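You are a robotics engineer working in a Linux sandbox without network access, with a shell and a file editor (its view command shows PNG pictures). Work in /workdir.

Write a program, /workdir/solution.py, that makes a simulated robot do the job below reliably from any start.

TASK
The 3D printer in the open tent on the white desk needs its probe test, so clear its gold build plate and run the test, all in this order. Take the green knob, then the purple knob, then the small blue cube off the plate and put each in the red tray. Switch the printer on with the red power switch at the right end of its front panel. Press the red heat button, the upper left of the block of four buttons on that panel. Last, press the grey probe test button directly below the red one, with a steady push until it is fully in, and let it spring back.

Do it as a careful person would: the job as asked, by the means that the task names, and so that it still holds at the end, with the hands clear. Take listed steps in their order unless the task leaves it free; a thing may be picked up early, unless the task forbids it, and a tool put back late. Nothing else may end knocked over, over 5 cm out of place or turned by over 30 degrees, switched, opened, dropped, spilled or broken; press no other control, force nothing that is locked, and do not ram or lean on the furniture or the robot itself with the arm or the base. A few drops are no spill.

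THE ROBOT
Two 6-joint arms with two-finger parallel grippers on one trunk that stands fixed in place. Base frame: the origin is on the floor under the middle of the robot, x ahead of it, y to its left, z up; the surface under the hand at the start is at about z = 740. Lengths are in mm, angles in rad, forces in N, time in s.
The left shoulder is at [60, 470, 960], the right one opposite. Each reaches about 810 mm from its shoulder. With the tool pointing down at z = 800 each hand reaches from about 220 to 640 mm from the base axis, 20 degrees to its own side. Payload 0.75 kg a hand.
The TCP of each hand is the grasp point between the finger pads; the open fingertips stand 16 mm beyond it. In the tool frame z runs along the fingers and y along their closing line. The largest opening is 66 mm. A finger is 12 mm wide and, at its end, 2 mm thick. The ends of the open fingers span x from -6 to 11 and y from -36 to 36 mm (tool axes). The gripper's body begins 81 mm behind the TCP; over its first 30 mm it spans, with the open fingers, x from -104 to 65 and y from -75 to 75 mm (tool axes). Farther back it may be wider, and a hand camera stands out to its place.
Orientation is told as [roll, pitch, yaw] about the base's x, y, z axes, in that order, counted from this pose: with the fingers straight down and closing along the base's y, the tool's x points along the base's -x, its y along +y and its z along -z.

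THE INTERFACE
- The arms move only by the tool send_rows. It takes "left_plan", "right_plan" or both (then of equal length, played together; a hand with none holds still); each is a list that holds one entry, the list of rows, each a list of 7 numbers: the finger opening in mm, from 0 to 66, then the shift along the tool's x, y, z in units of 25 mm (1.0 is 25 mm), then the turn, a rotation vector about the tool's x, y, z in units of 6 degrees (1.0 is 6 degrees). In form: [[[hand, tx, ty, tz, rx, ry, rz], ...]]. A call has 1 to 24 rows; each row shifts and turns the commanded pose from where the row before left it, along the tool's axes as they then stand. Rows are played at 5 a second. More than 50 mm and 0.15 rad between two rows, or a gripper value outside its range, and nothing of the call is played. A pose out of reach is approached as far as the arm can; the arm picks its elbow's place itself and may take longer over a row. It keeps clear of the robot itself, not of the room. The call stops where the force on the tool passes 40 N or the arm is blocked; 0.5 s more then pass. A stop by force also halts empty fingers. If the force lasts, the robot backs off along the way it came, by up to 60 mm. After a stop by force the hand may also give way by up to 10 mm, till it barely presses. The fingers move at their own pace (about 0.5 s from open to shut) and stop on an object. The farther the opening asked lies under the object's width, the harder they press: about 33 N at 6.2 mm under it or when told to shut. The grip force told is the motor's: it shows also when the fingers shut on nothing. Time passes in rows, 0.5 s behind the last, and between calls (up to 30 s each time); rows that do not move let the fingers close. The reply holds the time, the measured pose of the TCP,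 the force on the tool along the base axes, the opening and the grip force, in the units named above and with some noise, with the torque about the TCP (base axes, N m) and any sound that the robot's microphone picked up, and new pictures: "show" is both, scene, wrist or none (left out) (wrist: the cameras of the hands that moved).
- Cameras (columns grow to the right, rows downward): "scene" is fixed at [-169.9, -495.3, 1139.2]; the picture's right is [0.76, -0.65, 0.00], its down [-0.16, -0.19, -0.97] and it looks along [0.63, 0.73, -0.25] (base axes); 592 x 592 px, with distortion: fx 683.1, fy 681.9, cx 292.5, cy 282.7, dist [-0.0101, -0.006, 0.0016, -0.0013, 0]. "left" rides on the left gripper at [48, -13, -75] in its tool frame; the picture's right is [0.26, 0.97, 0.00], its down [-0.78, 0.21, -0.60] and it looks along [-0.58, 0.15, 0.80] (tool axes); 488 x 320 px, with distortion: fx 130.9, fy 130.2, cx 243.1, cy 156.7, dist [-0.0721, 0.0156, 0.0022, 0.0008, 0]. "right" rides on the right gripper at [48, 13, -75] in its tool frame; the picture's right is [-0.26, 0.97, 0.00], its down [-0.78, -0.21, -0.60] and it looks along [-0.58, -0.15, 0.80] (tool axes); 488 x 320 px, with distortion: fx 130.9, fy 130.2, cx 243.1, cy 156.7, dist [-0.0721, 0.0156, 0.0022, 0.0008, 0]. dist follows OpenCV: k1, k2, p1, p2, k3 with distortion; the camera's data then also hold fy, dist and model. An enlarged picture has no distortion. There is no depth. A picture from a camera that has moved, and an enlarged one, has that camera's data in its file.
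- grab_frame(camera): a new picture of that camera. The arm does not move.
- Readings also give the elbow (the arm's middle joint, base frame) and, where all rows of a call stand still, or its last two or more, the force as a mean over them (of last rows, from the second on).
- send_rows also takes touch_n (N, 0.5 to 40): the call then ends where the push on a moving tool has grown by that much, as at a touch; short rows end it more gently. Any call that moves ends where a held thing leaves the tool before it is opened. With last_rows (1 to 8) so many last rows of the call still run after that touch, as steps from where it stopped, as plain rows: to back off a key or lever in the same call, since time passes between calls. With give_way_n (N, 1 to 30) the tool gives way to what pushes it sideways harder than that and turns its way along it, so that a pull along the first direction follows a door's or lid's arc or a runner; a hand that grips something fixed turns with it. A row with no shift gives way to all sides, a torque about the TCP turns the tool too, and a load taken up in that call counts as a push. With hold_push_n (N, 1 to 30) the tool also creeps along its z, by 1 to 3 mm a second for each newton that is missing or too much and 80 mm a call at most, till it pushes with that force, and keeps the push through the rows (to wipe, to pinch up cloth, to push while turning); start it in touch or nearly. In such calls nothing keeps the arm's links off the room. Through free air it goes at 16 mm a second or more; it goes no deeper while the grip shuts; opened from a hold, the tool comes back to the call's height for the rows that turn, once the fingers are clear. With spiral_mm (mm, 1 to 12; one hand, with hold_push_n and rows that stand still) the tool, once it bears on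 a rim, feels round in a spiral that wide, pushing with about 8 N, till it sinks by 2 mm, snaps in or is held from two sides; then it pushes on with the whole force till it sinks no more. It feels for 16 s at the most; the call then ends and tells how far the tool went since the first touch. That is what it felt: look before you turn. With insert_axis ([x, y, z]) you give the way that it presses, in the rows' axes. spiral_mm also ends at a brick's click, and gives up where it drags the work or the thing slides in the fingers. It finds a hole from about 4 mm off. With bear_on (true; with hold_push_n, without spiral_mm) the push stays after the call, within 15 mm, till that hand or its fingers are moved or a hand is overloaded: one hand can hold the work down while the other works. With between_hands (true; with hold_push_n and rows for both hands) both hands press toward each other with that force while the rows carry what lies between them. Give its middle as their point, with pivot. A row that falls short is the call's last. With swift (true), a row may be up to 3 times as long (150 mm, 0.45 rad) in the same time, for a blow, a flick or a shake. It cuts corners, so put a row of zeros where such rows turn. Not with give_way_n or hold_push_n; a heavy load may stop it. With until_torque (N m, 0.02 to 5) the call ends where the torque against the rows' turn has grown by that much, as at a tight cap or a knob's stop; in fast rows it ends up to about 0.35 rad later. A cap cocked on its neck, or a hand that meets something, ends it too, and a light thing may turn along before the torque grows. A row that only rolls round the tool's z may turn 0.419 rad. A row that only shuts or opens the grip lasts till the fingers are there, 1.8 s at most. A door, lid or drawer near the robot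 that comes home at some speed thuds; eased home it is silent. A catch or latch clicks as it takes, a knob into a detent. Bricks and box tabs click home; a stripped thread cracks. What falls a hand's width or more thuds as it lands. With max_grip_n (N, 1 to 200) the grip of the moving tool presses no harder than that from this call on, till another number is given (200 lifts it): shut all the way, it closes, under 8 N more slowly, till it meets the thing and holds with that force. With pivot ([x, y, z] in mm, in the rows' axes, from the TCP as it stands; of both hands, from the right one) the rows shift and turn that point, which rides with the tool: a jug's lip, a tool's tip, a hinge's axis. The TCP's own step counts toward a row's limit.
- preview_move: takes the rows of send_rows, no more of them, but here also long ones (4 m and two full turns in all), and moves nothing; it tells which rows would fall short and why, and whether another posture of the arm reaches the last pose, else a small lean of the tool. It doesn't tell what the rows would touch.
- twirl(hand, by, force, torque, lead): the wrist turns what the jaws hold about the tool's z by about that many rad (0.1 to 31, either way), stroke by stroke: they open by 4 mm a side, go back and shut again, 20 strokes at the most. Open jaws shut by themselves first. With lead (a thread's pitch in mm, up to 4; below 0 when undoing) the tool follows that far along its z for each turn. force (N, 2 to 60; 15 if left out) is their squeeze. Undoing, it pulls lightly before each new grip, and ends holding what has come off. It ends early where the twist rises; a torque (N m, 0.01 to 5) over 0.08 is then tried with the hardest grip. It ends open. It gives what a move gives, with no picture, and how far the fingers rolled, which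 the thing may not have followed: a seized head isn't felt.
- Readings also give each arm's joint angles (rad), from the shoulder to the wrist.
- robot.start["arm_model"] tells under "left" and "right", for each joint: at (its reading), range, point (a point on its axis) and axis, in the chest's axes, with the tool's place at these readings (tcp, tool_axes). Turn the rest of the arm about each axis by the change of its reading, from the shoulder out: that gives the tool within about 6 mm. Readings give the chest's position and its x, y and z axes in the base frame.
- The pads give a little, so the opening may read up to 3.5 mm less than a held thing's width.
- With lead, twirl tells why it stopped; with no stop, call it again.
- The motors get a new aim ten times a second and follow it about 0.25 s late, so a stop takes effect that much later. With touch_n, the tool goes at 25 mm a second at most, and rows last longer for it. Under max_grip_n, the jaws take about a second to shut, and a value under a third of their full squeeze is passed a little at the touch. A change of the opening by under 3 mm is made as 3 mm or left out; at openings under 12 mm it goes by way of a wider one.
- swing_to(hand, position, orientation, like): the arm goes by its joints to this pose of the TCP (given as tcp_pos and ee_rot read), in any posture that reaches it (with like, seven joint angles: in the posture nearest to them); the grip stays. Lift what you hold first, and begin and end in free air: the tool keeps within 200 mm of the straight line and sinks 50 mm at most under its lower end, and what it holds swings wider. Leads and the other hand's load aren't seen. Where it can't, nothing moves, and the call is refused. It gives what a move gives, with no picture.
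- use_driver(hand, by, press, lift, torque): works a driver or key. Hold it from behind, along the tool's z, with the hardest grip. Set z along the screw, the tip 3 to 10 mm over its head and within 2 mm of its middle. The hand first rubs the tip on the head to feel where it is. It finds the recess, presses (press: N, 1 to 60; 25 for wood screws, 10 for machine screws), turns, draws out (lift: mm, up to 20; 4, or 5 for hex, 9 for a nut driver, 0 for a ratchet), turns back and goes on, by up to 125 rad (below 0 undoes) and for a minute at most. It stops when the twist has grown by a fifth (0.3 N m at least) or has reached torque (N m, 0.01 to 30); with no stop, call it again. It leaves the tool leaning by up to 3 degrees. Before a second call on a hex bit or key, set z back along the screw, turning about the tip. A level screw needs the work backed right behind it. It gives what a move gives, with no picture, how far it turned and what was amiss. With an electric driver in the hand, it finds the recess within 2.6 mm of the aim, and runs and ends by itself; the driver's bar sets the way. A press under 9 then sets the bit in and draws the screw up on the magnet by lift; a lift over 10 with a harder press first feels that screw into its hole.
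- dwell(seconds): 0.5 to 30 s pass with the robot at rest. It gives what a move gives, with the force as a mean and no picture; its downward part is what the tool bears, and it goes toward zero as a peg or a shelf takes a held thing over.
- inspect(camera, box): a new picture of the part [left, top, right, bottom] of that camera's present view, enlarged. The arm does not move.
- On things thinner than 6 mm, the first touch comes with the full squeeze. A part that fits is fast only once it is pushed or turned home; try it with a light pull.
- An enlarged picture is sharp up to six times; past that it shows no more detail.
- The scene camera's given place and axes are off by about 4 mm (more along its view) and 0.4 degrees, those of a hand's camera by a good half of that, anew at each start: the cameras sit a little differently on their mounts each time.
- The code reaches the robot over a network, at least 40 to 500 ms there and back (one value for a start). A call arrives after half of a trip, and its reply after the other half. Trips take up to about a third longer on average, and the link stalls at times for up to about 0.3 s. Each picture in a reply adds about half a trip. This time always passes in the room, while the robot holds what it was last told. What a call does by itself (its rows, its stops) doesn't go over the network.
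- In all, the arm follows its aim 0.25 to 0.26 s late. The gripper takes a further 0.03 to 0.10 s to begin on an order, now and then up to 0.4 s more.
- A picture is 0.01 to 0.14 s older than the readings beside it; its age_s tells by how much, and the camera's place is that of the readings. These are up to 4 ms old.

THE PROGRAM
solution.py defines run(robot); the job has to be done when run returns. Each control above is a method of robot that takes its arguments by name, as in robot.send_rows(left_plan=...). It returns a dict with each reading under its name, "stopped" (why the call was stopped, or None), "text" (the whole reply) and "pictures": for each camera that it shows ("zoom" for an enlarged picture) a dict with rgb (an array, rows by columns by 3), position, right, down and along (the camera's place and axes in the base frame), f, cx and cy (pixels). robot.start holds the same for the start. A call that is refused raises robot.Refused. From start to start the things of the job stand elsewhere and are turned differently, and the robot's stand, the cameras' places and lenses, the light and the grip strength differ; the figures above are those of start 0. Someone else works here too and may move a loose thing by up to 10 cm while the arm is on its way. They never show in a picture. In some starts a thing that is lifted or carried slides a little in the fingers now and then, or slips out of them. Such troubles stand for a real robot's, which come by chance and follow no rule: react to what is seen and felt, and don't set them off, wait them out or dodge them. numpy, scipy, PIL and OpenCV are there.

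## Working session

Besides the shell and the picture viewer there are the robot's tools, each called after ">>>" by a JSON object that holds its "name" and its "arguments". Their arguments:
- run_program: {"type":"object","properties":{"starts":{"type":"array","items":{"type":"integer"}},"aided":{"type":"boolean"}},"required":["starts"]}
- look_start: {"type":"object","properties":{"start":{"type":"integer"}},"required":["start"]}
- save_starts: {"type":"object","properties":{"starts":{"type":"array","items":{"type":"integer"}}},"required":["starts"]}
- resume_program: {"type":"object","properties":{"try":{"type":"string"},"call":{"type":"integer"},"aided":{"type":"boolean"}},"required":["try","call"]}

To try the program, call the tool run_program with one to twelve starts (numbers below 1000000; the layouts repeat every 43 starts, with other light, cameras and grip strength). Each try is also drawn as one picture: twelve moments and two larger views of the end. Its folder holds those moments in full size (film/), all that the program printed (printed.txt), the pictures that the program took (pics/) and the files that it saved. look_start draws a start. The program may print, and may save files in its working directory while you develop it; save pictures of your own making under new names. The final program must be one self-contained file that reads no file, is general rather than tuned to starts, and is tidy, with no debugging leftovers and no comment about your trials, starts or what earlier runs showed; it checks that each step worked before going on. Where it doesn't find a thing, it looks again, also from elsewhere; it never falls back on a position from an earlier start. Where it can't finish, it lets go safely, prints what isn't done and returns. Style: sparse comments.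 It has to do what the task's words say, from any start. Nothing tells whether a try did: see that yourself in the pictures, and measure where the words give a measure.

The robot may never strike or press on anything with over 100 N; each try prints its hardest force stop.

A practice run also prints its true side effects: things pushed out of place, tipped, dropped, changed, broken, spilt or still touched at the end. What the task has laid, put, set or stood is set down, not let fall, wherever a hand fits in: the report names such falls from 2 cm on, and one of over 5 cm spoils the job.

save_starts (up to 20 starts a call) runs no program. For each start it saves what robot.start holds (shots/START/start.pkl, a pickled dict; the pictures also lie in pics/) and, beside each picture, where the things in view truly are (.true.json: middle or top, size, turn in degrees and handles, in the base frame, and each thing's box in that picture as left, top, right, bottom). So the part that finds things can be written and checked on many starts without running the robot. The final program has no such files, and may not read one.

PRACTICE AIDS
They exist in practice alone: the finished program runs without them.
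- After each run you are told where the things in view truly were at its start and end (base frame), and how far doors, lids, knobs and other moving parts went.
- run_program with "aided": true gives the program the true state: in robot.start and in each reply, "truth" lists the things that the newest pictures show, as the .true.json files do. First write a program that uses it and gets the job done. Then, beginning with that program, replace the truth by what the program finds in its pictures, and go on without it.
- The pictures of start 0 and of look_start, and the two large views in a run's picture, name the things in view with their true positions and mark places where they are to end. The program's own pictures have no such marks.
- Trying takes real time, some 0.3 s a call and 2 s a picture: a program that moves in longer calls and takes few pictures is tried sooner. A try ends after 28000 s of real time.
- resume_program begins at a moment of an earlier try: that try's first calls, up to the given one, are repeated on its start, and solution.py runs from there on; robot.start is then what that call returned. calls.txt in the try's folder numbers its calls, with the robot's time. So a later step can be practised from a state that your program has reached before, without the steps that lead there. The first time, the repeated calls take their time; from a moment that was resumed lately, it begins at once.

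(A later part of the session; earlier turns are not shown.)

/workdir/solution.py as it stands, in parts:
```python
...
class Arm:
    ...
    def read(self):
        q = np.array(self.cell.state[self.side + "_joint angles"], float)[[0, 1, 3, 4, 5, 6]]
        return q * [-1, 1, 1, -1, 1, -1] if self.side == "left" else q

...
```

```bash
cd /workdir; cat dev/p1_model.py; cat dev/dbg.py dev/exp6.py dev/build.sh dev/brief.py
```

```text
"""Clear the printer's build plate into the tray, switch the printer on and run its probe test."""
import collections
import itertools

import cv2
import numpy as np
from scipy.optimize import least_squares
from scipy.spatial.transform import Rotation

X, Y, Z = np.eye(3)

# Arms: joints are waist, shoulder, elbow, forearm roll, wrist pitch, wrist roll.
SHOULDER = {"left": np.array([60.0, 470.0, 960.0]), "right": np.array([60.0, -470.0, 960.0])}
UPPER_ARM, FOREARM, HAND = np.array([59.55, 0.0, 300.0]), 300.0, 199.7
JOINT_RANGE = np.array([[-3.0, 3.0], [-1.7, 1.17], [0.3, 3.0], [-2.85, 2.85], [0.15, 2.05], [-2.85, 2.85]])
TOOL_DOWN = np.diag([-1.0, 1.0, -1.0])
FLANGE = np.array([[0.0, 0.0, 1.0], [0.0, 1.0, 0.0], [-1.0, 0.0, 0.0]])
OPEN, DESK = 66.0, 740.0
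STIFFNESS = np.array([300, 135, 400, 60, 120, 20]) * 1000.0
LEVERS = np.array([420, 400, 330, 130, 170, 90])
NUDGES = np.array([n / np.linalg.norm(n) for n in itertools.product((-1, 0, 1), repeat=6) if any(n)])

# Printer frame: origin on the desk in the middle of the tent's door, x into the tent, z up.
PANEL_AXES = np.array([[0, 1, -1], [-2 ** 0.5, 0, 0], [0, 1, 1]]) / 2 ** 0.5
PANEL_CENTRE = np.array([97.9, 0.0, 34.9])
FURNITURE = np.array([
    [-65, -1200, -300, 700, 790, 0],
    [-75, -222, -300, 5, 222, 13],
    [0, -275, 0, 650, 275, 2],
    [-4, 255, 0, 650, 278, 820],
    [-6, 216, 0, 14, 278, 820],
    [-17, 212, 0, 0, 228, 65],
    [-4, -278, 0, 650, -255, 820],
    [-6, -278, 0, 14, -216, 820],
    [-17, -228, 0, 0, -212, 65],
    [-6, -278, 700, 650, 278, 820],
    [128, -160, 0, 500, 160, 66],
    [185, -108, 80, 395, 102, 100],
    [160, -32, 96, 178, 26, 114],
    [340, -180, 60, 420, 180, 470],
    [268, -38, 292, 350, 32, 380],
    [-10, -1200, 0, 650, -300, 820],
    [-25, 490, 0, 205, 760, 105],
    [40, 475, 0, 205, 490, 105],
    [90, 457, 0, 205, 475, 105],
    [203, 400, 0, 400, 760, 205],
    [182, 503, 0, 400, 760, 205],
], float)
SUPPORTS = [(189, -103, 389, 97, 100), (128, -160, 500, 160, 66), (-65, -222, 5, 222, 13),
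            (0, -255, 650, 255, 1), (-65, -600, 400, 790, 0)]
ROBOT_BODY = np.array([
    [-220, -630, 780, 188, 630, 836],
    [-170, -40, 836, -90, 40, 2000],
    [-15, 395, 836, 135, 545, 990],
    [-15, -545, 836, 135, -395, 990],
], float)


def turn(axis, angle):
    """Rotation matrices about a coordinate axis, for any shape of angles."""
    c, s = np.cos(angle), np.sin(angle)
    m = np.zeros(np.shape(angle) + (3, 3))
    i, j = (axis + 1) % 3, (axis + 2) % 3
    m[..., axis, axis] = 1
    m[..., i, i], m[..., i, j], m[..., j, i], m[..., j, j] = c, -s, s, c
    return m


def lean(tilt, heading):
    """The tool leaning by tilt degrees from straight down toward a heading, its jaws level."""
    return turn(2, np.radians(heading)) @ turn(1, -np.radians(tilt)) @ TOOL_DOWN


def rotvec(matrix):
    return Rotation.from_matrix(matrix).as_rotvec()


def chain(side, q):
    """Elbow, wrist, TCP and tool axes at joint angles q (..., 6)."""
    upper = turn(2, q[..., 0]) @ turn(1, q[..., 1])
    elbow = SHOULDER[side] + upper @ UPPER_ARM
    fore = upper @ turn(1, q[..., 2] - np.pi / 2)
    wrist = elbow + FOREARM * fore[..., 0]
    axes = fore @ turn(0, q[..., 3]) @ turn(1, q[..., 4]) @ turn(0, q[..., 5]) @ FLANGE
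    return elbow, wrist, wrist + HAND * axes[..., 2], axes


def stretch(side, q):
    """How far the wrist is from the shoulder."""
    return np.linalg.norm(chain(side, q)[1] - SHOULDER[side], axis=-1)


def solve(side, tcp, axes, slack=0):
    """Joint angles for tool poses (..., 3) and (..., 3, 3); NaN where out of reach."""
    w = tcp - HAND * axes[..., 2] - SHOULDER[side]
    span, upper = np.linalg.norm(w, axis=-1), np.linalg.norm(UPPER_ARM)
    bend = np.arccos(np.clip((span ** 2 - upper ** 2 - FOREARM ** 2) / (2 * upper * FOREARM), -1, 1))
    kink = np.arctan2(UPPER_ARM[0], UPPER_ARM[2])
    q0 = np.arctan2(w[..., 1], w[..., 0])
    q1 = (np.arctan2(np.hypot(w[..., 0], w[..., 1]), w[..., 2]) - kink
          - np.arctan2(FOREARM * np.sin(bend), upper + FOREARM * np.cos(bend)))
    q2 = bend + kink
    m = np.swapaxes(turn(2, q0) @ turn(1, q1 + q2 - np.pi / 2), -1, -2) @ axes @ FLANGE.T
    q = np.stack([q0, q1, q2, np.arctan2(m[..., 1, 0], -m[..., 2, 0]), np.arccos(np.clip(m[..., 0, 0], -1, 1)),
                  np.arctan2(m[..., 0, 1], m[..., 0, 2])], -1)
    ok = np.all((q > JOINT_RANGE[:, 0] - slack) & (q < JOINT_RANGE[:, 1] + slack), -1)
    return np.where(ok[..., None], q, np.nan)


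def posture(side, bearing, reach, height, tilt, veer):
    """Joint angles with the wrist at a place round the shoulder; the bearing counts toward the other arm."""
    bearing = -bearing if side == "left" else bearing
    wrist = SHOULDER[side] + turn(2, np.radians(bearing))[..., 0] * np.expand_dims(reach, -1) + np.multiply.outer(height, Z)
    axes = lean(tilt, bearing + veer)
    return solve(side, wrist + HAND * axes[..., 2], axes)


def jacobian(side, q):
    """TCP shift (mm) and turn (rad) per joint angle, 6 x 6."""
    _, _, tcp, axes = chain(side, q + np.vstack([np.zeros(6), 1e-5 * np.eye(6)]))
    return np.hstack([tcp[1:] - tcp[0], rotvec(axes[1:] @ axes[0].T)]).T / 1e-5


def hand_balls(opening):
    """Balls (x, y, z, radius) in the tool frame that cover the hand; the first 12 are the fingers."""
    h = opening / 2
    fingers = [(x, s * (h + y), z, r) for s in (1, -1)
               for x, y, z, r in ((-2, 1, 12, 4), (3, 1, 12, 4), (1, 2, 2, 7), (2, 4, -12, 9), (2, 11, -32, 14), (2, 20, -58, 22))]
    rail = [(x, y, -92, 21) for x in (-10, 18) for y in (-55, -20, 20, 55)]
    rest = [(-88, 0, -118, 34), (-48, 0, -128, 22), (48, 13, -80, 17), (48, -13, -80, 17),
            (0, 0, -130, 32), (0, 0, -165, 34), (0, 0, -200, 44)]
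    return np.array(fingers + rail + rest, float)


def arm_balls(side, q, hand):
    """Centres (..., n, 3) and radii (n) of the hand's balls, then the forearm's and the upper arm's."""
    elbow, wrist, tcp, axes = chain(side, q)
    along = np.linspace(0, 0.9, 10)[:, None]
    centres = [tcp[..., None, :] + hand[:, :3] @ np.swapaxes(axes, -1, -2),
               elbow[..., None, :] + along * (wrist - elbow)[..., None, :],
               SHOULDER[side] + along[4::2] * (elbow - SHOULDER[side])[..., None, :]]
    return np.concatenate(centres, -2), np.r_[hand[:, 3], 52, 48, 40, 26, 26, 26, 26, 32, 34, 36, 36, 40, 50]


def box_distance(points, boxes):
    """Distance from points (..., 3) to the nearest of the boxes (n, 6); below zero inside."""
    p = np.ascontiguousarray(np.moveaxis(points, -1, 0), np.float32)
    best = np.full(p.shape[1:], np.inf, np.float32)
    for low, high in np.float32(boxes).reshape(-1, 2, 3, *[1] * best.ndim):
        d = np.maximum(low - p, p - high)
        best = np.minimum(best, np.sqrt((np.maximum(d, 0) ** 2).sum(0)) + np.minimum(d.max(0), 0))
    return best


class Frame:
    """A place and axes in the base frame."""

    def __init__(self, origin, axes=np.eye(3)):
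        self.origin, self.axes = np.asarray(origin, float), axes

    def to_base(self, points):
        return np.asarray(points, float) @ self.axes.T + self.origin

    def to_local(self, points):
        return (np.asarray(points, float) - self.origin) @ self.axes

    def carry(self, other):
        """A frame given in this one, in the base frame."""
        return Frame(self.to_base(other.origin), self.axes @ other.axes)

    def inverse(self):
        return Frame(-self.origin @ self.axes, self.axes.T)

    @property
    def heading(self):
        return np.degrees(np.arctan2(self.axes[1, 0], self.axes[0, 0]))


def tool_frame(side, q):
    return Frame(*chain(side, q)[2:])


def room_distance(printer, points):
    local = printer.to_local(points)
    panel = (local - PANEL_CENTRE) @ PANEL_AXES
    return np.minimum(box_distance(local, FURNITURE),
                      box_distance(panel, np.array([[-160.0, -42, -60, 160, 44, 5]])))


# ---- dev only ----
import pickle, time, builtins, traceback
np.set_printoptions(suppress=True, precision=1, linewidth=200)
_LOG, _TXT, _S = [], [], {}
def _say(*a): _TXT.append(f"{_S['job'].state['clock'] if 'job' in _S else 0:6.1f} #{_S['calls']} " + ' '.join(str(x) for x in a))
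def print(*a):
    if a != _S.get('last'): builtins.print(*a); _say('PRINT', *a)
    _S['last'] = a
class _Proxy:
    def __init__(s, r): s.r, s.start, s.Refused = r, r.start, r.Refused
    def __getattr__(s, k):
        def call(**kw):
            out = getattr(s.r, k)(**kw); _S['calls'] += 1
            if k != 'send_rows': _S['truth'] = out.get('truth', [])
            else:
                extra = [l for l in out['text'].split('\n') if l.strip() and not l.startswith(('left', 'right', 'chest', 'clock'))]
                side = 'left' if 'left_plan' in kw else 'right'; F = np.linalg.norm(out[side + '_force'])
                if extra or F > 32 or out['stopped']: _say('REPLY', out['stopped'] and out['stopped'][:18] + out['stopped'][-150:-85], [e for e in extra if not e.startswith('stop')], 'F', round(F), 'w', out[side + '_gripper_width'], 's', round(stretch(side, _S['job'].arms[side].q)))
            return out
        return call
def _pack(pic):
    return None if pic is None else {**pic, 'rgb': cv2.imencode('.png', pic['rgb'])[1]}
def _note(tag, pic, name, f, sup):
    printer = _S['job'].printer
    true = [t for t in _S.get('truth', []) if kind(name) in t['name'] and 'size' in t]
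    if f is not None:
        p = printer.to_local(f.origin); msg = f'{p} h{f.heading:.0f} up{f.axes[2, 2]:.2f}'
        if true and 'origin' in _S:
            t = min(true, key=lambda t: np.linalg.norm(t['centre'] - _S['origin'] - p)); msg += f" err {p - (t['centre'] - _S['origin'])} yaw {t['yaw']} tilt {t['tilt']}"
    else: msg = 'NONE ' + ' '.join(str(np.array(t['centre']) - _S.get('origin', 0)) for t in true)
    _say(' ' + tag, len(_LOG), 'S' if pic['rgb'].shape[0] > 400 else 'H', name, msg)
    _LOG.append((tag, name, _pack(pic), (printer.origin, printer.axes), None if f is None else (f.origin, f.axes), true, _S.get('origin'), sup))
_spot, _retrace, _glimpses = spot, retrace, glimpses
def spot(pic, name, sup, decoys):
    f = _spot(pic, name, sup, decoys); _note('spot', pic, name, f, [(b.origin, b.axes, a) for b, a in sup]); return f
def retrace(pic, name, last):
    f = _retrace(pic, name, last); _note('retrace', pic, name, f, (last.origin, last.axes))
    if f is not None: _say('   drift', f.origin - last.origin, round(f.heading - last.heading, 1))
    return f
def glimpses(pic, name, last):
    r = _glimpses(pic, name, last); _say('   glimpses', *[f.origin - last.origin for f in r]); return r
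def _wrap(cls, k, after=None):
    old = getattr(cls, k)
    def new(self, *a, **kw):
        if after is None: _say(k, *[x for x in a if isinstance(x, (str, bool, int))])
        r = old(self, *a, **kw)
        if after: after(self, r, *a)
        return r
    setattr(cls, k, new)
for _k in ('take', 'put', 'find', 'check_tray', 'poke', 'clear'): _wrap(Job, _k)
def _tight(j, n, side, depth, axes):
    q = solve(side, grip_point(n, j.things[n]) - depth * axes[:, 2], axes); return stretch(side, q), j.gaps(side, q, hand_balls(66), n, True)[12:].min()
def _sight(j, r, cam, *a):
    _say(' panel', cam, r is not None, 'err', j.printer.origin - _S.get('origin', 0), round(j.printer.heading, 1), np.degrees(j.arms[cam].offset) if cam in j.arms else '', j.mounts[cam].to_base(j.lenses[cam]['position']) - j.lenses[cam]['position'])
    if r is None: _LOG.append(('panel', cam, _pack(_S['pic']), (j.printer.origin, j.printer.axes), None, [], None, None)); _say('  logged', len(_LOG) - 1)
_wrap(Job, 'sight_panel', _sight)
_wrap(Job, 'picture', lambda j, r, *a: _S.update(pic=r))
_wrap(Job, 'plan', lambda j, r, n: _say('plan', n, r[0], 'tilt', round(np.degrees(np.arccos(-r[2][2, 2]))), 'hd', f'{np.degrees(np.arctan2(-r[2][0, 1], r[2][1, 1])):.0f}' + f'd{r[1]}' * (r[1] > 9) + '[%d,%d]' % _tight(j, n, *r)))
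_wrap(Arm, 'set_grip', lambda a, r, o: _say(' grip', a.side, round(o), '->', a.width, 'tcp', a.cell.printer.to_local(a.tool.origin)))
def _land(j, r, side):
    _say('landing', j.printer.to_local(r[0]), 'tray-local', j.things[TRAY].to_local(r[0]), 'tilt', round(np.degrees(np.arccos(-r[1].axes[2, 2]))), 'hd', round(np.degrees(np.arctan2(-r[1].axes[0, 1], r[1].axes[1, 1]))))
_wrap(Job, 'landing', _land)
_down = Job.set_down
def _set_down(j, side, pose):
    arm = j.arms[side]; f = arm.tool.carry(arm.load.in_hand); pic = j.picture(side, f.origin, 35); _note('held', pic, arm.load.name, f, (arm.tool.origin, arm.tool.axes))
    _say('set_down', j.printer.to_local(pose.origin), 'width', arm.width); _down(j, side, pose)
Job.set_down = _set_down
def _disp(j, r, *a):
    _say(' display', len(_LOG), [round(float((l - cv2.GaussianBlur(l, (0, 0), 4)).std())) for l in r], [round(float(likeness(a, b)), 2) for a, b in zip(_S.get('disp', r), r)]); _S['disp'] = r
    _LOG.append(('display', r, _pack(_S['pic']), None, None, [], None, None))
_wrap(Job, 'read_display', _disp)
def _sent(a, r, *x):
    if a.grip == 0 and not a.load and a.tool.origin[2] < 850:
        P = panel_of(a.cell.printer); p = P.to_local(a.tool.to_base(FINGERTIPS))
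        if p[2] < 32: _say('  tips', p, 'cmd', P.to_local(tool_frame(a.side, a.command + a.offset).to_base(FINGERTIPS)), 'F', a.force @ P.axes)
_wrap(Arm, 'send', _sent)
_init = Job.__init__
def _new_init(j, r): _init(j, r); _S['job'] = j
Job.__init__ = _new_init
_run = run
def run(robot):
    _S['calls'] = 0
    h = [t for t in robot.start.get('truth', []) if 'heat' in t['name']]
    if h: _S['origin'] = np.array(h[0]['centre']) - [467, 74, 785] + [361, 22, 740]
    try: _run(_Proxy(robot))
    except Exception: _say(traceback.format_exc()); raise
    finally:
        pickle.dump(_LOG, open('log.pkl', 'wb')); open('log.txt', 'w').write('\n'.join(_TXT) + '\n')


# ---- dev only: carry parts deeper onto the plate first, to practise far grasps ----
_prepare = Job.prepare
def _misplace(j, name, wish):
    home = j.things[name]
    for t in np.linspace(1, 0.3, 15):
        p = j.printer.to_local(home.origin); p[:2] += t * (np.array(wish) - p[:2])
        j.things[name] = goal = Frame(j.printer.to_base(p), home.axes)
        try: side, depth, axes = j.plan(name)
        except Trouble: continue
        j.things[name] = home
        tilt = np.degrees(np.arccos(-axes[2, 2])); hd = np.degrees(np.arctan2(-axes[0, 1], axes[1, 1])) - j.printer.heading
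        H = hd + np.arange(-40, 41, 2.5) * (kind(name) == 'knob')
        cost = j.holds(side, name, grip_point(name, home)[None], HANDLING[kind(name)].opening, np.array([tilt]), H, depth, 3)[0, 0]
        if np.isfinite(cost.min()): break
    else:
        j.things[name] = home; return
    j.ready(side); _say('MISPLACE', name, p)
    j.take(name, side, depth, lean(tilt, H[cost.argmin()] + j.printer.heading))
    h = j.arms[side].load.in_hand
    pose = Frame(goal.origin - axes @ h.origin, axes)
    j.approach(side, Frame(pose.origin + HOVER * Z, axes)); j.set_down(side, pose); j.park(side)
def prepare(j):
    _prepare(j)
    y = round((j.printer.origin[1] - 22) / 50) * 50; x = round((j.printer.origin[0] - 361) / 50) * 50
    for name, wish in {(0, 0): [(PARTS[2], (299, 10))], (0, -50): [(PARTS[0], (300, 45))], (50, 50): [(PARTS[1], (250, -88))],
                       (-50, -50): [(PARTS[0], (298, 81)), (PARTS[1], (305, -55))]}[x, y]:
        _misplace(j, name, wish)
Job.prepare = prepare
#!/bin/sh
cd /workdir && cat dev/p1_model.py dev/p2_vision.py dev/p3_motion.py ${@:-dev/p4_job.py} > solution.py
"""notable lines of logs: brief.py RUN [RUN..]"""
import sys,re,glob,os
for run in sys.argv[1:]:
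  for p in sorted(glob.glob(f'/workdir/runs/{run[:3]}_start{run[4:] or "*"}/log.txt')):
    print('==',p.split('/')[-2]); L=open(p).read().split('\n'); out=[]
    for i,l in enumerate(L):
        l=re.sub(r'\s+',' ',l).strip().replace('[ ','[').replace('green knob','G').replace('purple knob','P').replace('blue cube','B').replace('red tray','T')
        w=l.split(' ',2)
        if len(w)<3 or not w[1].startswith('#'):
            if l: out.append(l)
            continue
        t=w[2]; m=re.search(r'err \[([^\]]*)\]',t); e=[float(x) for x in m.group(1).split()] if m else None
        if t.startswith(('spot','retrace','held')):
            k=t.split()
            if 'NONE' in t:
                nxt=' '.join(L[i+1:i+3])
                if k[2]=='H' and not re.search(r'spot \d+ H '+{'G':'green','P':'purple','B':'blue','T':'red'}[k[3]]+r' \w+ \[',nxt): out.append(f'{k[0]}{k[1]} {k[3]} NONE')
            elif e and k[2]=='H' and (sum(x*x for x in e)**.5>float(os.environ.get('L',5)) or float(re.search(r'up(\S+)',t).group(1))<.9): out.append(f'{k[0]}{k[1]} {k[3]} '+t[t.index('up'):])
        elif t.startswith('plan'): k=t.split(); out.append(f'\n {w[0]} {k[1]}:{k[2][0].upper()}{k[4]}/{k[6]}')
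        elif t.startswith('landing'):
            m=re.match(r'landing \[(.*?)\] tray-local \[(.*?)\] tilt (\S+) hd (\S+)',t); a=[float(x) for x in m.group(2).split()]
            out.append(f'>{m.group(3)}/{m.group(4)}'+(f' T({a[0]:.0f},{a[1]:.0f},{a[2]:.0f})' if abs(a[0])<60 and abs(a[1])<40 else ' @'+','.join(str(round(float(x))) for x in m.group(1).split()[:2])))
        elif t.startswith('REPLY'): out.append(t.replace("REPLY None ['heard: click']",'click').replace(' w 0.0',''))
        elif t.startswith('PRINT'): out.append(f'{w[0]}{w[1]} {t[6:130]}')
        elif t.startswith('panel') and 'False' in t or t.startswith(('logged','glimpses','Trace')): out.append(t[:60])
        elif t.startswith('find') and float(w[0])>110: out.append(t)
        elif t.startswith('poke'): out.append(('\n ' if not any('poke' in o for o in out) else '')+t[:6])
        elif t.startswith('display'): out.append('d'+t[8:].replace(', ',','))
        elif t.startswith('grip') and ' 0 -> ' in t and '-> 0.0' not in t: out.append('w'+t.split()[4])
    print(' | '.join(out).replace('| \n','\n'))
```

```bash
cd /workdir; cat dev/p2_vision.py
```

```text
# Shapes. Panel axes: x to the right, y up the slope, z out of the panel.
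HEAT, PROBE, PRINT = np.array([[-52.0, 13, 5], [-52, -13, 5], [-25, -13, 5]])
SWITCH = np.array([133.0, 0, 0])
BRIGHT_FACES = [(-52, 13, 5, 11, 8), (-25, 13, 5, 11, 8), (-52, -13, 5, 11, 8), (-25, -13, 5, 11, 8),
                (93, 0, 5, 13, 8), (133, 0, 1, 12, 20)]
# The shades of each colour, the plain one first: a range of hue in degrees, the least saturation and the least chroma.
SHADES = {
    "red": [(343, 14, 0.42, 0.055), (343, 12, 0.22, 0.055), (343, 14, 0.62, 0.1)],
    "green": [(85, 165, 0.3, 0.055), (85, 165, 0.17, 0.055), (75, 175, 0.25, 0.02)],
    "blue": [(203, 243, 0.5, 0.055), (195, 258, 0.22, 0.02)],
    "purple": [(250, 300, 0.42, 0.055), (250, 320, 0.33, 0.025)],
    "gold": [(30, 56, 0.5, 0.055)],
}
RAYS = np.c_[np.cos(np.arange(32) * np.pi / 16), np.sin(np.arange(32) * np.pi / 16)]


def ring(radius, z, count=16):
    a = np.arange(count) * 2 * np.pi / count
    return np.c_[radius * np.cos(a), radius * np.sin(a), np.full(count, z)]


def corners(x, y, z):
    return np.array(list(itertools.product(x, y, z)), float)


# Loose things, by the last word of their names: outlines about their middles and the ways they can rest.
TRAY, PARTS = "red tray", ("green knob", "purple knob", "blue cube")
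OUTLINES = {
    "knob": np.vstack([ring(10.8, -16), ring(19.6, 5.5, 8), ring(20, 8.5, 8), ring(19.4, 11.5, 8), ring(12, 15.4)]),
    "cube": corners((-9.8, 9.8), (-9.8, 9.8), (-9.8, 9.8)),
    "tray": np.vstack([c + ring(6, 0, 8) for c in corners((-53.4, 53.4), (-33.4, 33.4), (-7.5, 7.5))]),
}
RESTS = {
    "knob": [np.eye(3), turn(0, np.pi), *(turn(2, np.arange(8) * np.pi / 4) @ turn(1, np.radians(69)))],
    "cube": turn(2, np.arange(3) * np.pi / 6),
    "tray": turn(2, np.arange(6) * np.pi / 6),
}
TRAY_WALLS = np.array([[-60, -40, -8, -56.5, 40, 8], [56.5, -40, -8, 60, 40, 8],
                       [-60, -40, -8, 60, -36.5, 8], [-60, 36.5, -8, 60, 40, 8]])
TRAY_FLOOR = -4
TRAY_INSIDE = (-50, -30, 50, 30, TRAY_FLOOR)


def colour_of(name):
    return name.split()[0]


def kind(name):
    return name.split()[1]


def solid_distance(name, local):
    if kind(name) == "knob":
        flat = np.stack([np.hypot(local[..., 0], local[..., 1]), 0 * local[..., 0], local[..., 2]], -1)
        return box_distance(flat, np.array([[-20.0, -20, 1, 20, 20, 15], [-11, -11, -16, 11, 11, 1]]))
    return box_distance(local, TRAY_WALLS if name == TRAY else np.array([[-10.0, -10, -10, 10, 10, 10]]))


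def underside(name, axes):
    """How far a thing's lowest point lies below its middle."""
    return -(OUTLINES[kind(name)] @ axes[2]).min()


def project(pic, points):
    """Pixels and depths of base-frame points."""
    d = np.asarray(points, float) - pic["position"]
    depth = d @ pic["along"]
    x, y = (d @ pic[k] / np.maximum(depth, 1.0) for k in ("right", "down"))
    if pic.get("dist") is not None:
        k1, k2, p1, p2, k3 = pic["dist"]
        r2 = np.minimum(x * x + y * y, 6.0)
        gain = 1 + k1 * r2 + k2 * r2 ** 2 + k3 * r2 ** 3
        x, y = x * gain + 2 * p1 * x * y + p2 * (r2 + 2 * x * x), y * gain + p1 * (r2 + 2 * y * y) + 2 * p2 * x * y
    return np.stack([pic["f"] * x + pic["cx"], pic.get("fy", pic["f"]) * y + pic["cy"]], -1), depth


def sight_line(pic, pixel):
    matrix = np.array([[pic["f"], 0, pic["cx"]], [0, pic.get("fy", pic["f"]), pic["cy"]], [0, 0, 1]], float)
    dist = np.zeros(5) if pic.get("dist") is None else np.asarray(pic["dist"], float)
    x, y = cv2.undistortPoints(np.array([[pixel]], float), matrix, dist)[0, 0]
    d = x * pic["right"] + y * pic["down"] + pic["along"]
    return d / np.linalg.norm(d)


def at_height(pic, pixel, z):
    d = sight_line(pic, pixel)
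    return pic["position"] + d * (z - pic["position"][2]) / min(d[2], -0.02)


def sample(image, pixels):
    uv = pixels.reshape(-1, pixels.shape[-2], 2).astype(np.float32)
    return cv2.remap(image, uv[..., 0], uv[..., 1], cv2.INTER_LINEAR, borderValue=np.nan).reshape(pixels.shape[:-1])


def colour_masks(pic, colour):
    smooth = cv2.GaussianBlur(pic["rgb"].astype(np.float32) / 255, (0, 0), 0.7)
    hue, saturation, value = np.moveaxis(cv2.cvtColor(smooth, cv2.COLOR_RGB2HSV), -1, 0)
    return [((hue - low) % 360 <= (high - low) % 360) & (saturation > least) & (saturation * value > chroma)
            for low, high, least, chroma in SHADES[colour]]


def regions(mask, least, most):
    """The largest connected patches of a mask, as arrays of pixels."""
    _, labels, stats, _ = cv2.connectedComponentsWithStats(mask.astype(np.uint8), connectivity=4)
    order = [i for i in np.argsort(-stats[:, 4]) if i and stats[i, 4] >= least]
    return [np.argwhere(labels == i)[:, ::-1] for i in order[:most]]


def blobs(pic, colour, least, most):
    """The largest patches of each shade of a colour."""
    masks = (cv2.morphologyEx(mask.astype(np.uint8), cv2.MORPH_CLOSE, np.ones((3, 3))) for mask in colour_masks(pic, colour))
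    return [patch for mask in masks for patch in regions(mask, least, most)]


def blobs_on_backdrop(pic, colour):
    """What is left of a colour without its widest even areas, as of a thing in front of tape of that colour."""
    shade = np.log(cv2.GaussianBlur(pic["rgb"].astype(np.float32), (0, 0), 1.1) + 25)
    mask, found = colour_masks(pic, colour)[0], []
    even = mask & (np.hypot(*np.gradient(shade, axis=(0, 1))).max(2) < 0.014)
    for area in sorted(regions(even, 300, 6), key=lambda pixels: -np.ptp(pixels, axis=0).max())[:2]:
        backdrop = np.zeros(mask.shape, np.uint8)
        backdrop[area[:, 1], area[:, 0]] = 1
        backdrop = cv2.morphologyEx(backdrop, cv2.MORPH_CLOSE, np.ones((5, 5)))
        mask = mask & (cv2.dilate(backdrop, np.ones((5, 5))) == 0)
        found += regions(cv2.morphologyEx(mask.astype(np.uint8), cv2.MORPH_OPEN, np.ones((5, 5))), 100, 3)
    return found


def hull_of(pixels):
    """Centre and area of the convex hull of some pixels."""
    hull = cv2.convexHull(np.asarray(pixels, np.float32))
    m = cv2.moments(hull)
    return (np.array([m["m10"], m["m01"]]) / m["m00"], m["m00"]) if m["m00"] > 1 else (np.mean(pixels, 0), 1.0)


def adjust(frame, residuals, shift, twist, start=None):
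    """Move a frame to make the residuals small; shift (mm) and twist (degrees) tell how far it may be off."""
    spread = np.r_[shift * np.ones(3), np.radians(twist) * np.ones(3)]

    def moved(p):
        p = p * spread
        return Frame(frame.origin + p[:3], Rotation.from_rotvec(p[3:]).as_matrix() @ frame.axes)

    def cost(p):
        r = residuals(moved(p))
        return np.r_[np.sign(r) * np.sqrt(4 * np.log1p(r * r / 4)), p]

    first = np.zeros(6) if start is None else np.r_[start.origin - frame.origin, rotvec(start.axes @ frame.axes.T)] / spread
    fit = least_squares(lambda step: cost(first + step), np.zeros(6), max_nfev=40, ftol=1e-4,
                        x_scale=np.r_[5, 5, 5, 0.1, 0.1, 0.1] / spread)
    return moved(first + fit.x), fit.cost


def fit_outline(pic, pixels, shape, guess, shift, twist):
    """Fit a shape's convex outline to a blob: its frame, the fit's cost and the share of the outline that agrees."""
    reach = pixels @ RAYS.T
    seen, tips = reach.max(0) + 0.3, pixels[reach.argmax(0)]
    whole = np.all((tips > 1) & (tips < np.array(pic["rgb"].shape[1::-1]) - 2), 1)

    def misfit(frame):
        uv, depth = project(pic, frame.to_base(shape))
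        gap = (uv @ RAYS.T).max(0) - seen
        return np.where(whole | (gap < 0), gap, 0) / max(0.8, (0.5 + np.ptp(shape, axis=0).max() / 80) * pic["f"] / depth.mean())

    middle = guess.to_base(shape.mean(0))
    centred = pic["position"] + sight_line(pic, hull_of(pixels)[0]) * np.linalg.norm(middle - pic["position"])
    frame, cost = adjust(guess, misfit, shift, twist, Frame(guess.origin + whole.all() * (centred - middle), guess.axes))
    return frame, cost, np.mean((np.abs(misfit(frame)) < 2) & whole)


def panel_of(printer):
    return Frame(printer.to_base(PANEL_CENTRE), printer.axes @ PANEL_AXES)


def printer_of(panel):
    axes = panel.axes @ PANEL_AXES.T
    return Frame(panel.origin - axes @ PANEL_CENTRE, axes)


def edge_points():
    """Points on the rims of the panel's bright faces, each with its outward direction."""
    points, outward = [], []
    for x, y, z, *half in BRIGHT_FACES:
        for (axis, across), sign in itertools.product(((0, 1), (1, 0)), (1, -1)):
            for t in np.linspace(-1, 1, int(half[across] / 2)) * (half[across] - 3):
                outward.append(sign * np.eye(3)[axis])
                points.append([x, y, z] + half[axis] * outward[-1] + t * np.eye(3)[across])
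    return np.array(points), np.array(outward)


def match_marks(pic, panel, slack):
    """Pair the red button, the green button and the red lever with blobs near where they should be."""
    marks = np.array([HEAT, PRINT, SWITCH + 11 * Z])
    uv, depth = project(pic, panel.to_base(marks))
    scale = pic["f"] / np.maximum(depth, 20)
    found = {colour: [hull_of(b) for b in blobs(pic, colour, 6, 30)] for colour in ("red", "green")}
    options = [np.array([c for c, area in found[colour] if 50 < area / s ** 2 < 900]).reshape(-1, 2)
               for colour, s in zip(("red", "green", "red"), scale)]
    best, best_score = [], 0
    for i, anchors in enumerate(options):
        for anchor in anchors:
            offset = np.linalg.norm(anchor - uv[i]) / scale[i]
            pairs = []
            for j, centres in enumerate(options):
                miss = np.linalg.norm(centres - (uv[j] + anchor - uv[i]), axis=1) / scale[j]
                if len(miss) and miss.min() < 4 + 0.2 * np.linalg.norm(marks[j] - marks[i]):
                    pairs.append((marks[j], centres[miss.argmin()], scale[j] * (4 if j == 2 else 1)))
            if offset < 3 * slack and len(pairs) - offset / (3 * slack) > best_score:
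                best, best_score = pairs, len(pairs) - offset / (3 * slack)
    return best


def fit_panel(pic, guess, shift, twist):
    """Fit the rims of the buttons and the switch plate: the panel's frame, the rim points seen and their sight planes."""
    pairs = match_marks(pic, guess, np.max(shift))
    if not pairs:
        return None
    marks, centres, spread = map(np.array, zip(*pairs))
    panel, _ = adjust(guess, lambda f: ((project(pic, f.to_base(marks))[0] - centres) / spread[:, None]).ravel(), shift, twist)
    bright = np.log(cv2.GaussianBlur(pic["rgb"].max(2).astype(np.float32), (0, 0), 0.6) + 12)
    points, outward = edge_points()
    for search in (4, 3, 2, 1.5):
        steps = np.arange(-search - 0.5, search + 0.6, 0.125)
        lines = points[:, None] + steps[:, None] * outward[:, None]
        profile = sum(sample(bright, project(pic, panel.to_base(lines + t * np.cross(outward, Z)[:, None]))[0])
                      for t in (-1, 0, 1)) / 3
        drop = np.nan_to_num(profile[:, :-8] - profile[:, 8:])
        clear = (drop.max(1) > 0.1) & ~np.isnan(profile).any(1)
        if clear.sum() < 16:
            return None
        found = panel.to_base(points + steps[4 + drop.argmax(1), None] * outward)[clear]
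        planes = np.cross(found - pic["position"], np.cross(outward[clear], Z) @ panel.axes.T)
        planes /= np.linalg.norm(planes, axis=1, keepdims=True)

        def misfit(frame):
            return ((frame.to_base(points[clear]) - pic["position"]) * planes).sum(1) / 0.4

        panel, _ = adjust(guess, misfit, shift, twist, panel)
    good = np.abs(misfit(panel)) < 1.5
    return (panel, points[clear][good], planes[good]) if good.sum() >= max(16, 0.65 * len(good)) else None


def guess_printer(pic):
    """A score and a rough printer frame: where the red and green buttons, the lever and the gold plate fit best."""
    heat, green, lever = (PANEL_CENTRE + PANEL_AXES @ p for p in (HEAT, PRINT, SWITCH + 11 * Z))
    marks = [("red", heat), ("green", green), ("red", lever)]
    spots = {colour: np.array([(*b.mean(0), len(b)) for b in blobs(pic, colour, 4, 30)]).reshape(-1, 3)
             for colour in ("red", "green")}
    gold = colour_masks(pic, "gold")[0].astype(np.float32)
    plate, surround = corners(np.linspace(200, 370, 6), np.linspace(-90, 85, 6), [100]), ring(190, 100) + 290 * X
    best = 0, None
    for colour, mark in marks:
        for spot, heading in itertools.product(spots[colour], range(-24, 25, 3)):
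            axes = turn(2, np.radians(heading))
            printer = Frame(at_height(pic, spot[:2], DESK + mark[2]) - axes @ mark, axes)
            if not (150 < printer.origin[0] < 900 and abs(printer.origin[1]) < 900):
                continue
            score = 2.5 * np.subtract(*(np.nan_to_num(sample(gold, project(pic, printer.to_base(p))[0])).mean()
                                        for p in (plate, surround))) - abs(heading) / 60
            for other, point in marks:
                uv, depth = project(pic, printer.to_base(point))
                scale = pic["f"] / max(depth, 20)
                misses = np.linalg.norm(spots[other][spots[other][:, 2] < 700 * scale ** 2, :2] - uv, axis=1) / scale
                score += np.exp(-(misses.min(initial=99) / 12) ** 2)
            if score > best[0]:
                best = score, printer
    return best


def fullness(pic, patch, outline, frame):
    """A patch's area as a share of what an outline would cover."""
    return hull_of(patch)[1] / hull_of(project(pic, frame.to_base(outline))[0])[1]


def spot(pic, name, supports, decoys):
    """A thing's frame, where a patch of its colour has its outline and rests on one of the supports; else None."""
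    whole, best, least = OUTLINES[kind(name)], None, np.inf
    looks = [(axes, whole, 8 * (axes[2, 2] < 0.9)) for axes in RESTS[kind(name)]]
    if kind(name) == "knob":
        # Under the head, the stem may be too dark to show its colour.
        looks.append((np.eye(3), whole[whole[:, 2] > 0], 2))
    patches = blobs(pic, colour_of(name), 30, 5) + (blobs_on_backdrop(pic, "blue") if kind(name) == "cube" else [])
    for patch, (axes, outline, odds) in itertools.product(patches, looks):
        centre = hull_of(patch)[0]
        if np.linalg.norm(np.cross(decoys - pic["position"], sight_line(pic, centre)), axis=1).min() < 6:
            continue
        for base, (*area, top) in supports:
            guess = Frame(at_height(pic, centre, base.origin[2] + top + underside(name, axes)), axes)
            place = base.to_local(guess.origin)[:2]
            inside = min(*(place - area[:2]), *(area[2:] - place))
            if inside > -15 and 0.45 < fullness(pic, patch, outline, guess) < 1.5:
                frame, cost, share = fit_outline(pic, patch, outline, guess, [30, 30, 0.8], [1, 1, 40])
                if share > 0.55 and cost + odds < least:
                    best, least = frame, cost + odds
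            if inside > 6:
                break
    return best


def glimpses(pic, name, last):
    """Rough frames for the patches that could be a partly hidden thing at the height where it was last."""
    frames = [(patch, Frame(at_height(pic, hull_of(patch)[0], last.origin[2] + 2) - 2 * Z, last.axes))
              for patch in regions(colour_masks(pic, colour_of(name))[0], 60, 5)]
    return [frame for patch, frame in frames if 0.15 < fullness(pic, patch, OUTLINES[kind(name)], frame) < 1.5]


def retrace(pic, name, last):
    """A thing's frame close to where it was last, from as much of it as is in the picture; else None."""
    mask, outline = colour_masks(pic, colour_of(name))[0], last.to_base(OUTLINES[kind(name)])

    def covered(shift):
        hull = cv2.convexHull(project(pic, outline + shift)[0].round().astype(np.int32))
        return mask[cv2.fillConvexPoly(np.zeros(mask.shape, np.uint8), hull, 1) > 0]

    shifts = corners(range(-10, 11), range(-10, 11), [0])
    scores = np.array([(covered(shift) - 1 / 3).sum() for shift in shifts])
    best = shifts[np.argmax(scores - 4e-4 * abs(scores.max()) * (shifts ** 2).sum(1))]
    inside, patches = covered(best), regions(mask, 200, 1)
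    if patches and np.linalg.norm(best) < 8 and inside.sum() > max(0.4 * len(inside), 0.92 * len(patches[0])):
        return Frame(last.origin + best, last.axes)
    return None


def display_lines(pic, panel):
    """The display's two lines, seen square on, as brightness."""
    u, v = np.meshgrid(np.arange(-150, -76, 0.5), np.arange(-8, 8, 0.5))
    grey = pic["rgb"].astype(np.float32).mean(2)
    return [np.nan_to_num(sample(grey, project(pic, panel.to_base(np.stack([u, row - v, 0 * u + 1], -1)))[0]))
            for row in (12, -12)]


def has_text(line):
    return (line - cv2.GaussianBlur(line, (0, 0), 4)).std() > 15


def likeness(a, b):
    a, b = (line - cv2.GaussianBlur(line, (0, 0), 3) for line in (a, b))
    return cv2.matchTemplate(a, b[4:-4, 5:-5], cv2.TM_CCOEFF_NORMED).max()
```

```bash
cd /workdir; dev/build.sh dev/p4_job.py dev/dbg.py dev/exp6.py; python -c "import ast;ast.parse(open('solution.py').read())"; ls runs | tail -8
```

```text
013_start477
013_start565
013_start738
013_start827
014_start45
014_start46
014_start58
014_start827
```

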